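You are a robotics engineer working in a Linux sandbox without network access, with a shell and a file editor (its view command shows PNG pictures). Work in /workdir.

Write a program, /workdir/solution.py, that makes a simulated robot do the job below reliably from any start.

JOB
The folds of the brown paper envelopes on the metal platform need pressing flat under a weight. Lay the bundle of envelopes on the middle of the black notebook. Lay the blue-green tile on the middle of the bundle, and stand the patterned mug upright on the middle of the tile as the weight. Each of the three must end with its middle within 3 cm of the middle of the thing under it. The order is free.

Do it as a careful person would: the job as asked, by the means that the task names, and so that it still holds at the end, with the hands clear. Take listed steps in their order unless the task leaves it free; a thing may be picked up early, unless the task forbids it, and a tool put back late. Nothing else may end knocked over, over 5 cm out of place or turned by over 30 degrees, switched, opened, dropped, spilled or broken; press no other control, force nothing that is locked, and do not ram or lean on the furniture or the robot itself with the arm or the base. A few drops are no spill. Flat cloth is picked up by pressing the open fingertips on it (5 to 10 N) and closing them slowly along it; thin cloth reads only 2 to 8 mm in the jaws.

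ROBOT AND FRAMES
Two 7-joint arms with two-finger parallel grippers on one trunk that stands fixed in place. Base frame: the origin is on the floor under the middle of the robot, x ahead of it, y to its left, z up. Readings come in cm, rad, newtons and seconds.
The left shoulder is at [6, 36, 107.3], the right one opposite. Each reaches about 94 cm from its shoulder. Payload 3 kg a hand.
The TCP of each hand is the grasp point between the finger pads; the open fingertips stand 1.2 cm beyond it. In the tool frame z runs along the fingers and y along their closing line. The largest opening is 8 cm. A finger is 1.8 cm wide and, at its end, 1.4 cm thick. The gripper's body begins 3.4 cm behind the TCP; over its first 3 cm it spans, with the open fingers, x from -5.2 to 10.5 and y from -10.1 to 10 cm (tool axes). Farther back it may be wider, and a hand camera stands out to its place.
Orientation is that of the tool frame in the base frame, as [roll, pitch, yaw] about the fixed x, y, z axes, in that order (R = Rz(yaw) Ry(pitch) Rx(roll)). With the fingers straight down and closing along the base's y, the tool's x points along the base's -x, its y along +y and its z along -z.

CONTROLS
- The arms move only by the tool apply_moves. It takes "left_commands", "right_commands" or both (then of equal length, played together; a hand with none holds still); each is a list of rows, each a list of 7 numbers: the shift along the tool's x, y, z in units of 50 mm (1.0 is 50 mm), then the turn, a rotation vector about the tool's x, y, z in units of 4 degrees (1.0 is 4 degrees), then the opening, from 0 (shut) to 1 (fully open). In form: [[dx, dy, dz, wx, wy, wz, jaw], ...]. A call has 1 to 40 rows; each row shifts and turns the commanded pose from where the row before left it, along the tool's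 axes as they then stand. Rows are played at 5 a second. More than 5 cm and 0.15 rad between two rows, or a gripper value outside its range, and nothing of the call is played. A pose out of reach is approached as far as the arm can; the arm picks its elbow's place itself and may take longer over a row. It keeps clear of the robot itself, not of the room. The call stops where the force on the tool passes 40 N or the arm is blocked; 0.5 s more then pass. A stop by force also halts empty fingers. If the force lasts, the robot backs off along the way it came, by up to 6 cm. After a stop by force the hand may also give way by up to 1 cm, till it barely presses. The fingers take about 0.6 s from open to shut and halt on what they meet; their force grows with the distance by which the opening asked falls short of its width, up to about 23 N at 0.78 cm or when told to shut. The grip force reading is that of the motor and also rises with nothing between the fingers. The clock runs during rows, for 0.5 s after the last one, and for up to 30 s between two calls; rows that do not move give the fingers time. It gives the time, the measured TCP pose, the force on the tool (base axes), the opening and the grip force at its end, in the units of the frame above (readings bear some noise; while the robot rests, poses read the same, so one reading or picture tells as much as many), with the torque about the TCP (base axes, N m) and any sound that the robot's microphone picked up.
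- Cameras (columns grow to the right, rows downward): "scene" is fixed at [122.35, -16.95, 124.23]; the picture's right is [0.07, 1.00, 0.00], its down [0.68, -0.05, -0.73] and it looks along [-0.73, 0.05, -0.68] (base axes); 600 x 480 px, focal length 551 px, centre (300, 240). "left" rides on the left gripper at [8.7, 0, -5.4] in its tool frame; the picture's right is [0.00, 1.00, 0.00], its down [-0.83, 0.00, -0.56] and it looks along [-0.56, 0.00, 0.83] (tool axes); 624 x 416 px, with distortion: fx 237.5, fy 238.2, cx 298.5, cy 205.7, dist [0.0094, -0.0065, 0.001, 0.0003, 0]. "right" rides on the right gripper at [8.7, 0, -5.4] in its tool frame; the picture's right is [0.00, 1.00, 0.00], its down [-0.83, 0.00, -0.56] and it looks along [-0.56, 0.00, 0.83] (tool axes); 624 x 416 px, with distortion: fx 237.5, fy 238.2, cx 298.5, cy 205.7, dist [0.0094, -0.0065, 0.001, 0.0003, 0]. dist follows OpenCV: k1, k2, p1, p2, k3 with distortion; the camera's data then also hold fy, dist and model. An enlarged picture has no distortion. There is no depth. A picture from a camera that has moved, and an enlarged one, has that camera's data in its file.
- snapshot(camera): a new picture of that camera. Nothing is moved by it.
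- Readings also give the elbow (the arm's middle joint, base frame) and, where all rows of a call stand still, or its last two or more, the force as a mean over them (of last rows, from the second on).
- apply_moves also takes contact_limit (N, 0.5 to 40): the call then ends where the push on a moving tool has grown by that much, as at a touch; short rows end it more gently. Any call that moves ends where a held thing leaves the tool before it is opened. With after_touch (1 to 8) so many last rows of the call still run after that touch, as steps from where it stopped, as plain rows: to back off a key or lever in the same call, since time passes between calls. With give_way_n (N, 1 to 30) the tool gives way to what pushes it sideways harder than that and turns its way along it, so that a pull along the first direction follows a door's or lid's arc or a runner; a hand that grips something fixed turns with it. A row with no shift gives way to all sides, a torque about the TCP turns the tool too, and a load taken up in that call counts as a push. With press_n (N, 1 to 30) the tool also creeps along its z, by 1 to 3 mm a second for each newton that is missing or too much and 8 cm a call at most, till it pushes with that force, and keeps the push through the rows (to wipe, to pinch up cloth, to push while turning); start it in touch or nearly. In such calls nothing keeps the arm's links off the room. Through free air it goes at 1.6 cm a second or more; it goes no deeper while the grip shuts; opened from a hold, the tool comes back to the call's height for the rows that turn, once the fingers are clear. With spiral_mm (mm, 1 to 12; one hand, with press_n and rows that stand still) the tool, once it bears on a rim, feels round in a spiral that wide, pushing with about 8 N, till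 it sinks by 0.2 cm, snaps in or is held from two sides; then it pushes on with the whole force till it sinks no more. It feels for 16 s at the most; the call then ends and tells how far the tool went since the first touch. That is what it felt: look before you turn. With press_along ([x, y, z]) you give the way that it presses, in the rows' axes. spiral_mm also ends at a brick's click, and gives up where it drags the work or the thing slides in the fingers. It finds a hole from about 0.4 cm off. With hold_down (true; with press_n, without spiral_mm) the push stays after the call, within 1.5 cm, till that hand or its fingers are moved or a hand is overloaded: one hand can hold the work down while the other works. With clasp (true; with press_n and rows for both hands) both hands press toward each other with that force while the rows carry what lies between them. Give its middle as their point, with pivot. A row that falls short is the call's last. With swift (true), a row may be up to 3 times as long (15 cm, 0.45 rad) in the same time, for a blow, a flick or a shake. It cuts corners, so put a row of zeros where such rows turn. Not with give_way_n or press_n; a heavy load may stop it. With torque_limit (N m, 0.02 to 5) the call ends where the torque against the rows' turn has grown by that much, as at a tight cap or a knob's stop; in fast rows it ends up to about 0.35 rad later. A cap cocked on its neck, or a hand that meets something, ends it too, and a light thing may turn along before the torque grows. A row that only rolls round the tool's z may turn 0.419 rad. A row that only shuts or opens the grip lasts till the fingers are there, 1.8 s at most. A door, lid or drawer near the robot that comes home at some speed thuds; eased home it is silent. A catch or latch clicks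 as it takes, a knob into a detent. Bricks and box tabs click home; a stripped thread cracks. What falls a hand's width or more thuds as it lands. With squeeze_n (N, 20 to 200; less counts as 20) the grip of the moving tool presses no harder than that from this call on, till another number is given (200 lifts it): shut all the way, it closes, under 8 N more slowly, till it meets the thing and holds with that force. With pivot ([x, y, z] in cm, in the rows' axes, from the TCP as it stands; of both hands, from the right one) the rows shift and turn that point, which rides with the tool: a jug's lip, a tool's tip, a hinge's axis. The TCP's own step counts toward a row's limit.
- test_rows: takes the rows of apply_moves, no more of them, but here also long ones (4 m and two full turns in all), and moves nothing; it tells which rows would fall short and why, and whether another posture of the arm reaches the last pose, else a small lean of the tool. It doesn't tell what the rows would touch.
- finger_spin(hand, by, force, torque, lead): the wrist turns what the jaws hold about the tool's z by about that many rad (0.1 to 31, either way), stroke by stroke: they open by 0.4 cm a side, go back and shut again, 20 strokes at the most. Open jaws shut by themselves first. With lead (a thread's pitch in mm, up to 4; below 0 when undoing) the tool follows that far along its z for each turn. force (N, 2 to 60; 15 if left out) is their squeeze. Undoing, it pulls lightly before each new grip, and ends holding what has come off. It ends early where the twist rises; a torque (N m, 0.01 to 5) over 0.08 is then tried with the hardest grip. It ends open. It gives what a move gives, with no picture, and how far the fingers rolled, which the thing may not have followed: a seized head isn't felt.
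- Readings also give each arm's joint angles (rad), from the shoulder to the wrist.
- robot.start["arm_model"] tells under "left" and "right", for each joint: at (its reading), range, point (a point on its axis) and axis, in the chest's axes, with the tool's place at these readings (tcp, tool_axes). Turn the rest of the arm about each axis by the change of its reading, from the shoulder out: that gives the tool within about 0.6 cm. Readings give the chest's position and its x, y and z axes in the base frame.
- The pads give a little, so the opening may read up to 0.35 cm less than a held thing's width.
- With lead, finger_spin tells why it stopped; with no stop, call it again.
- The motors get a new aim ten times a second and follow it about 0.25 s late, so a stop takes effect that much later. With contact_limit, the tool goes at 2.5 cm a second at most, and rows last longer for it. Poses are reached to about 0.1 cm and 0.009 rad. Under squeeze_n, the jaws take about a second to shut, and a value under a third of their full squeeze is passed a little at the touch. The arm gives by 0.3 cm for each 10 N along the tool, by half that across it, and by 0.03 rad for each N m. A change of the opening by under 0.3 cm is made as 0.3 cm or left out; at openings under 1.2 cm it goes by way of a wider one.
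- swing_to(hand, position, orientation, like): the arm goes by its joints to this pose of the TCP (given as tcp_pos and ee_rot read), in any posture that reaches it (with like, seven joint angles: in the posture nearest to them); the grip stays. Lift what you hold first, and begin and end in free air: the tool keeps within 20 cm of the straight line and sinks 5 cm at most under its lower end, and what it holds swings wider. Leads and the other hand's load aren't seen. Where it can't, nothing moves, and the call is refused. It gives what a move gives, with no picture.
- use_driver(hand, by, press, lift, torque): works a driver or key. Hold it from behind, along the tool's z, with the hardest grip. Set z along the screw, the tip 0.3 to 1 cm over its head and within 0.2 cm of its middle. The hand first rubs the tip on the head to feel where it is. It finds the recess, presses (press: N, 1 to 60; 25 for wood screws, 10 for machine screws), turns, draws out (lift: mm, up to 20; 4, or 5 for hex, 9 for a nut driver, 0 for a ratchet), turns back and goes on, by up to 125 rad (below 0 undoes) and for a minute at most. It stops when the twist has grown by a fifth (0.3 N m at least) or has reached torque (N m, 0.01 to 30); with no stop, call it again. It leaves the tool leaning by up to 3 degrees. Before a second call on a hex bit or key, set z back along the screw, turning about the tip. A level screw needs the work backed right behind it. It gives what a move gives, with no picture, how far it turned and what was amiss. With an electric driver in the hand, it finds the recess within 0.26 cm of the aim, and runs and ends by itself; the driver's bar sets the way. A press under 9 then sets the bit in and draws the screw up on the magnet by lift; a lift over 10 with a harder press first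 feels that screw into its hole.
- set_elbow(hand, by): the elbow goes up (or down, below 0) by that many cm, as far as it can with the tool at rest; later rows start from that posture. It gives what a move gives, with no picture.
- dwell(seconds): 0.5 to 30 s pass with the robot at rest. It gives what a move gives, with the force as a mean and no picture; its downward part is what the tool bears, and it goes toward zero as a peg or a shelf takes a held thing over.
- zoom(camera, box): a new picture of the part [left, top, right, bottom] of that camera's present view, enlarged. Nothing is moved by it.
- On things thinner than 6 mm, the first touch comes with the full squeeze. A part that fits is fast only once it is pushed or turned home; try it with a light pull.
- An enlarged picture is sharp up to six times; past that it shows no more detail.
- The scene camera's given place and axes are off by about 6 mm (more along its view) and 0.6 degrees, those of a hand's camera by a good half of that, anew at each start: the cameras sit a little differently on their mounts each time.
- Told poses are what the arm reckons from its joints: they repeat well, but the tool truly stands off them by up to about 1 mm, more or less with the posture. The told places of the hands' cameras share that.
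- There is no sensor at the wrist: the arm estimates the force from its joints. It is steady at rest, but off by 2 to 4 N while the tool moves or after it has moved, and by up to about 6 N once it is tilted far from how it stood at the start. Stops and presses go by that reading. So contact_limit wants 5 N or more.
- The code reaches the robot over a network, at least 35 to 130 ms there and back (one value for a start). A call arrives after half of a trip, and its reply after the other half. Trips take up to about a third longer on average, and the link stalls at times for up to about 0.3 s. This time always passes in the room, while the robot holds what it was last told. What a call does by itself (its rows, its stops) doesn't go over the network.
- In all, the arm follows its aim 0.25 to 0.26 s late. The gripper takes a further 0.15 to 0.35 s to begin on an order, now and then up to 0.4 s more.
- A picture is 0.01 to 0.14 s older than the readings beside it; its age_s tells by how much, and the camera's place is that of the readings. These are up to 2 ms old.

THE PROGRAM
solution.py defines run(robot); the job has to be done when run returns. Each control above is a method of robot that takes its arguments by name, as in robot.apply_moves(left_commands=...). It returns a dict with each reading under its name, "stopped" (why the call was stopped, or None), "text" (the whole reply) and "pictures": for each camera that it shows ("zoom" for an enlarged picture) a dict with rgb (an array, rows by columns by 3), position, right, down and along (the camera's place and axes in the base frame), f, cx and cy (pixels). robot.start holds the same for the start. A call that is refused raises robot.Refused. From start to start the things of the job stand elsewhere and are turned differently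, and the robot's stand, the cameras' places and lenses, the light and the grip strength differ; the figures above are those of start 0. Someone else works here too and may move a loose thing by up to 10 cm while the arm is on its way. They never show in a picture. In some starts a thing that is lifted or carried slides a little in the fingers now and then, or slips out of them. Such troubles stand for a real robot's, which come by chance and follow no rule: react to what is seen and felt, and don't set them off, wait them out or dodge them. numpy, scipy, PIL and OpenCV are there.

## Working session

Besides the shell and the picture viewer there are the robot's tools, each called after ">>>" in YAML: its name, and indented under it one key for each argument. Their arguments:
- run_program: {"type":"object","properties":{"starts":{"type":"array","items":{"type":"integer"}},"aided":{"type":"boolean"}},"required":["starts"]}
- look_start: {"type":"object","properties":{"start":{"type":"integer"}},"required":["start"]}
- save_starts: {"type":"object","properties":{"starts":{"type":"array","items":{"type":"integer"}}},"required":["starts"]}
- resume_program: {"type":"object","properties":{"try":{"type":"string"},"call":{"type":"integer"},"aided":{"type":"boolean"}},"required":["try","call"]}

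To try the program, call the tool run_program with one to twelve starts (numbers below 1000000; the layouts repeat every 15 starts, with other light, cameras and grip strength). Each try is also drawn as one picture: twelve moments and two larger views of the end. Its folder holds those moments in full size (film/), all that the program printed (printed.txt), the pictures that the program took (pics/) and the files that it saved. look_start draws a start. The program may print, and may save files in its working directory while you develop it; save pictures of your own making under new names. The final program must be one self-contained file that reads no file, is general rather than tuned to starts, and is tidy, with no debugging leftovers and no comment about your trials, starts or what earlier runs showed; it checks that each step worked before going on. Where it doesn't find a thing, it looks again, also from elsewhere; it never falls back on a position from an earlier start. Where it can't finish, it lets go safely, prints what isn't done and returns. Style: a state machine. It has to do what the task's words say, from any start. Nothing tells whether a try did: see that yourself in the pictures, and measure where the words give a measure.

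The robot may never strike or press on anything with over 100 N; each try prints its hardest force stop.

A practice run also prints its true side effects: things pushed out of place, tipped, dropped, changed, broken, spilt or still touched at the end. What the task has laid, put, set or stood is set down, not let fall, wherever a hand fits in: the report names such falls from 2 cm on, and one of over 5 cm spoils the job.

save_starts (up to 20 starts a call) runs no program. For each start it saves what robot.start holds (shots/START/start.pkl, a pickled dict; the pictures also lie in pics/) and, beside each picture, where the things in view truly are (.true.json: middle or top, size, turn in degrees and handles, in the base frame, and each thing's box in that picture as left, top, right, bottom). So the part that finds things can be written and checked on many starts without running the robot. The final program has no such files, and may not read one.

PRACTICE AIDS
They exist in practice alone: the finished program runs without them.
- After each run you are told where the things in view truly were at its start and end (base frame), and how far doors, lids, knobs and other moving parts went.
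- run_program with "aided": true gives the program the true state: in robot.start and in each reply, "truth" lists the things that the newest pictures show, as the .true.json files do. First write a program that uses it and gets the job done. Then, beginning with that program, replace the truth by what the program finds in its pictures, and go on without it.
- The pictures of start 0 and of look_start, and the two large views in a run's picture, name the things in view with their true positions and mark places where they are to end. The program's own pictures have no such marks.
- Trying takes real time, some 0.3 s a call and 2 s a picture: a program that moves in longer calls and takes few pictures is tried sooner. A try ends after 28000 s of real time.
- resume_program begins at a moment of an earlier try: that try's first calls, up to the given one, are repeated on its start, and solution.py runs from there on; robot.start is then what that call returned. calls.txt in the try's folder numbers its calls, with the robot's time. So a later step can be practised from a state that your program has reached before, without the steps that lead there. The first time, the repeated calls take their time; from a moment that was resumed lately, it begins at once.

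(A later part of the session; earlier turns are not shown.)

View /workdir/runs/058_start3015/film.png

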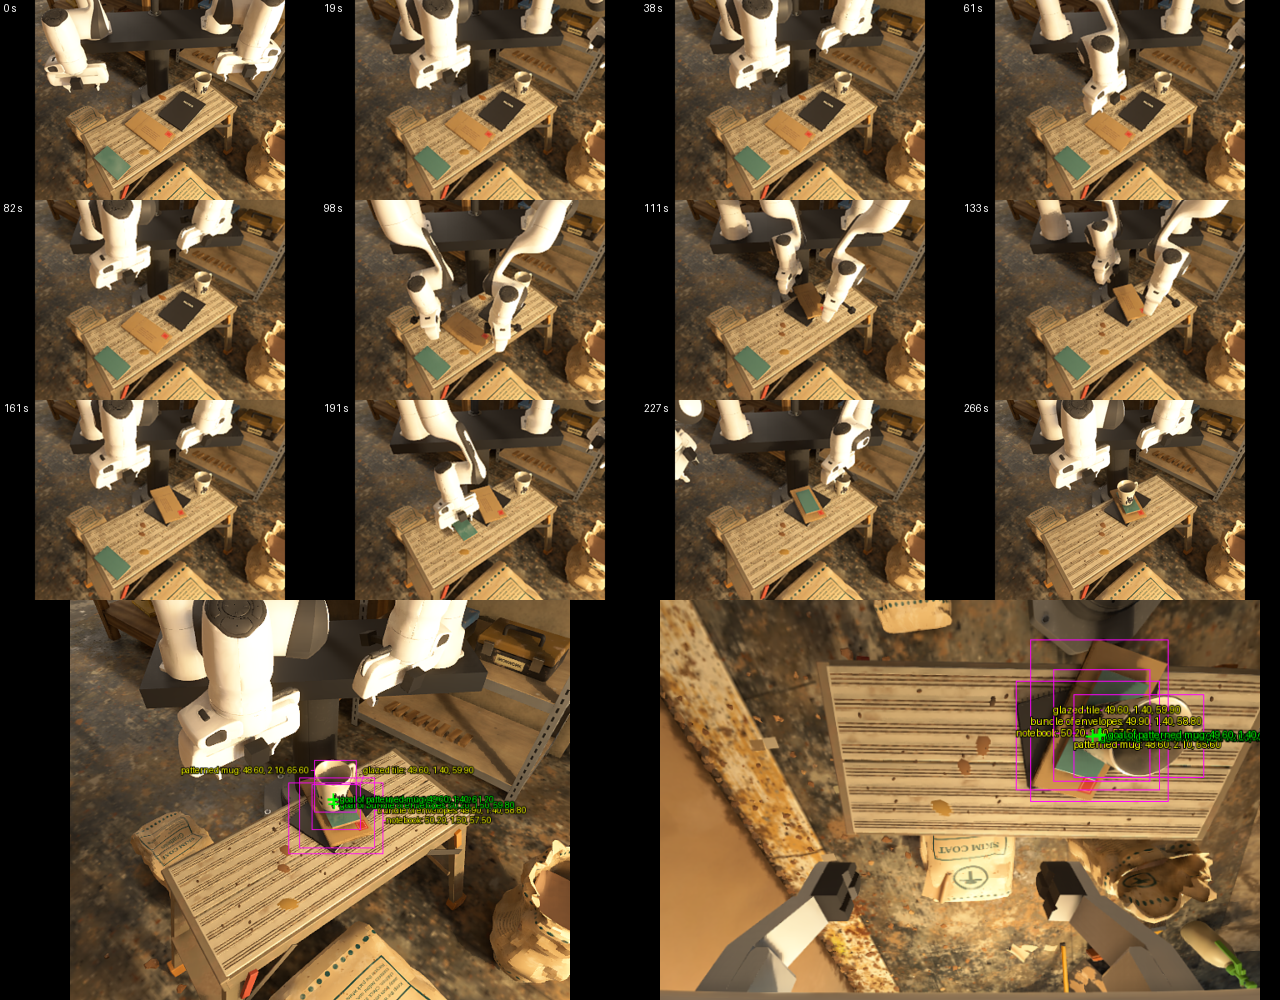

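View /workdir/runs/058_start3013/film.png

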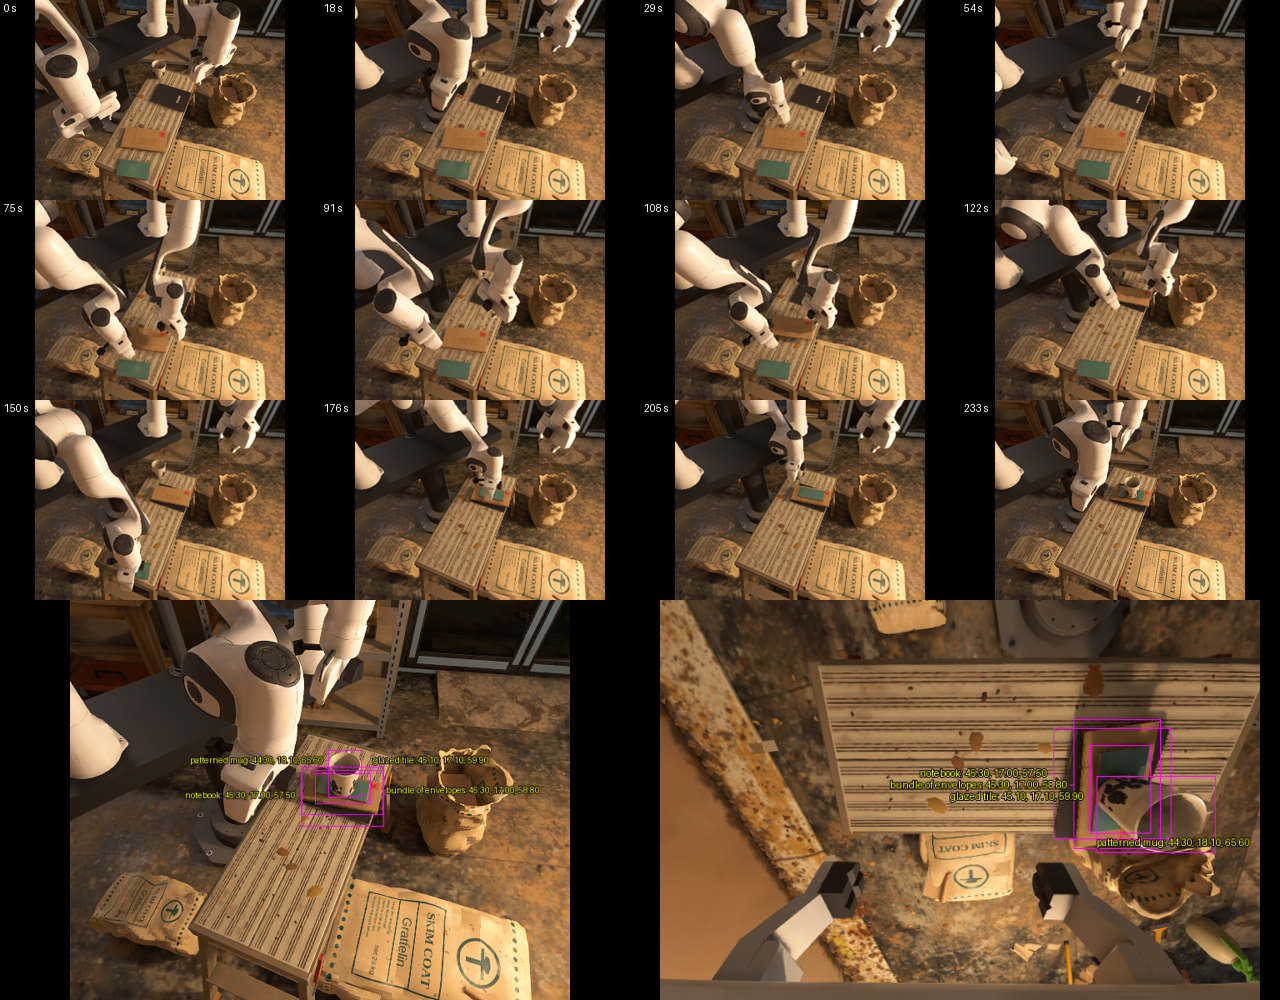

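```bash
cd /workdir && md5sum solution.py dev/final_v3.py && ls runs/058_start3015 && cat runs/058_start3015/calls.txt | cut -c1-170 | sed -n 1,140p; grep -n "open(\|import os\|pickle\|truth" solution.py
```

```text
22fd5f5c938b847286be01d900655860  solution.py
22fd5f5c938b847286be01d900655860  dev/final_v3.py
calls.txt
film
film.png
pics
printed.txt
solution.py
1 2.4 s apply_moves
2 4.8 s apply_moves
3 5.7 s apply_moves
4 5.8 s snapshot
5 5.9 s snapshot
6 8.3 s apply_moves
7 9.3 s apply_moves
8 9.3 s snapshot
9 9.4 s snapshot
10 10.3 s apply_moves
11 10.4 s snapshot
12 10.5 s snapshot
13 13.4 s apply_moves
14 13.4 s snapshot
15 13.5 s snapshot
16 18.7 s apply_moves
17 20.6 s apply_moves
18 20.7 s snapshot
19 20.8 s snapshot
20 23.5 s apply_moves
21 24.5 s apply_moves
22 29.4 s apply_moves
23 30.8 s apply_moves
24 32.2 s apply_moves
25 33.8 s apply_moves
26 38.4 s apply_moves
27 38.4 s snapshot
28 38.5 s snapshot
29 41.8 s apply_moves
30 47.3 s apply_moves
31 47.4 s snapshot
32 47.5 s snapshot
33 53.1 s apply_moves
34 58.0 s apply_moves
35 61.2 s apply_moves
36 61.3 s snapshot
37 61.4 s snapshot
38 63.4 s apply_moves
39 63.4 s snapshot
40 63.5 s snapshot
41 64.9 s apply_moves
42 65.0 s snapshot
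43 65.1 s snapshot
44 66.0 s apply_moves
45 66.1 s snapshot
46 66.2 s snapshot
47 67.6 s apply_moves
48 70.1 s apply_moves
49 71.1 s apply_moves
50 72.7 s apply_moves
51 73.8 s apply_moves
52 75.2 s apply_moves
53 77.0 s apply_moves
54 81.5 s apply_moves
55 81.7 s snapshot
56 81.8 s snapshot
57 86.8 s apply_moves
58 86.9 s snapshot
59 87.0 s snapshot
60 89.4 s apply_moves
61 89.5 s snapshot
62 89.5 s snapshot
63 91.0 s apply_moves
64 91.1 s snapshot
65 91.2 s snapshot
66 92.2 s apply_moves
67 92.3 s snapshot
68 92.4 s snapshot
69 93.7 s apply_moves
70 94.5 s apply_moves
71 97.6 s apply_moves
72 99.2 s apply_moves
73 100.4 s apply_moves
74 102.2 s apply_moves
75 102.2 s snapshot
76 102.3 s snapshot
77 104.6 s apply_moves
78 104.6 s snapshot
79 104.7 s snapshot
80 106.8 s apply_moves
81 106.9 s snapshot
82 107.2 s snapshot
83 109.2 s apply_moves
84 109.3 s snapshot
85 109.4 s snapshot
86 111.5 s apply_moves
87 114.3 s apply_moves
88 115.7 s apply_moves
89 117.1 s apply_moves
90 118.5 s apply_moves
91 120.1 s apply_moves
92 125.3 s apply_moves
93 125.3 s snapshot
94 125.5 s snapshot
95 131.1 s apply_moves
96 131.2 s snapshot
97 131.3 s snapshot
98 133.4 s apply_moves
99 133.4 s snapshot
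100 133.5 s snapshot
101 135.1 s apply_moves
102 135.2 s snapshot
103 135.3 s snapshot
104 136.3 s apply_moves
105 136.4 s snapshot
106 136.5 s snapshot
107 137.8 s apply_moves
108 138.6 s apply_moves
109 141.9 s apply_moves
110 143.3 s apply_moves
111 144.5 s apply_moves
112 145.7 s apply_moves
113 146.7 s apply_moves
114 149.7 s apply_moves
115 151.1 s apply_moves
116 152.4 s apply_moves
117 153.8 s apply_moves
118 155.4 s apply_moves
119 160.6 s apply_moves
120 160.7 s snapshot
121 160.8 s snapshot
122 166.2 s apply_moves
123 169.2 s apply_moves
124 169.3 s snapshot
125 169.3 s snapshot
126 172.3 s apply_moves
127 172.4 s snapshot
128 172.5 s snapshot
129 173.9 s apply_moves
130 174.0 s snapshot
131 174.1 s snapshot
132 175.1 s apply_moves
133 175.1 s snapshot
134 175.2 s snapshot
135 176.6 s apply_moves
136 177.4 s apply_moves
137 180.4 s apply_moves
138 181.2 s apply_moves
139 183.2 s apply_moves
140 185.6 s apply_moves
```

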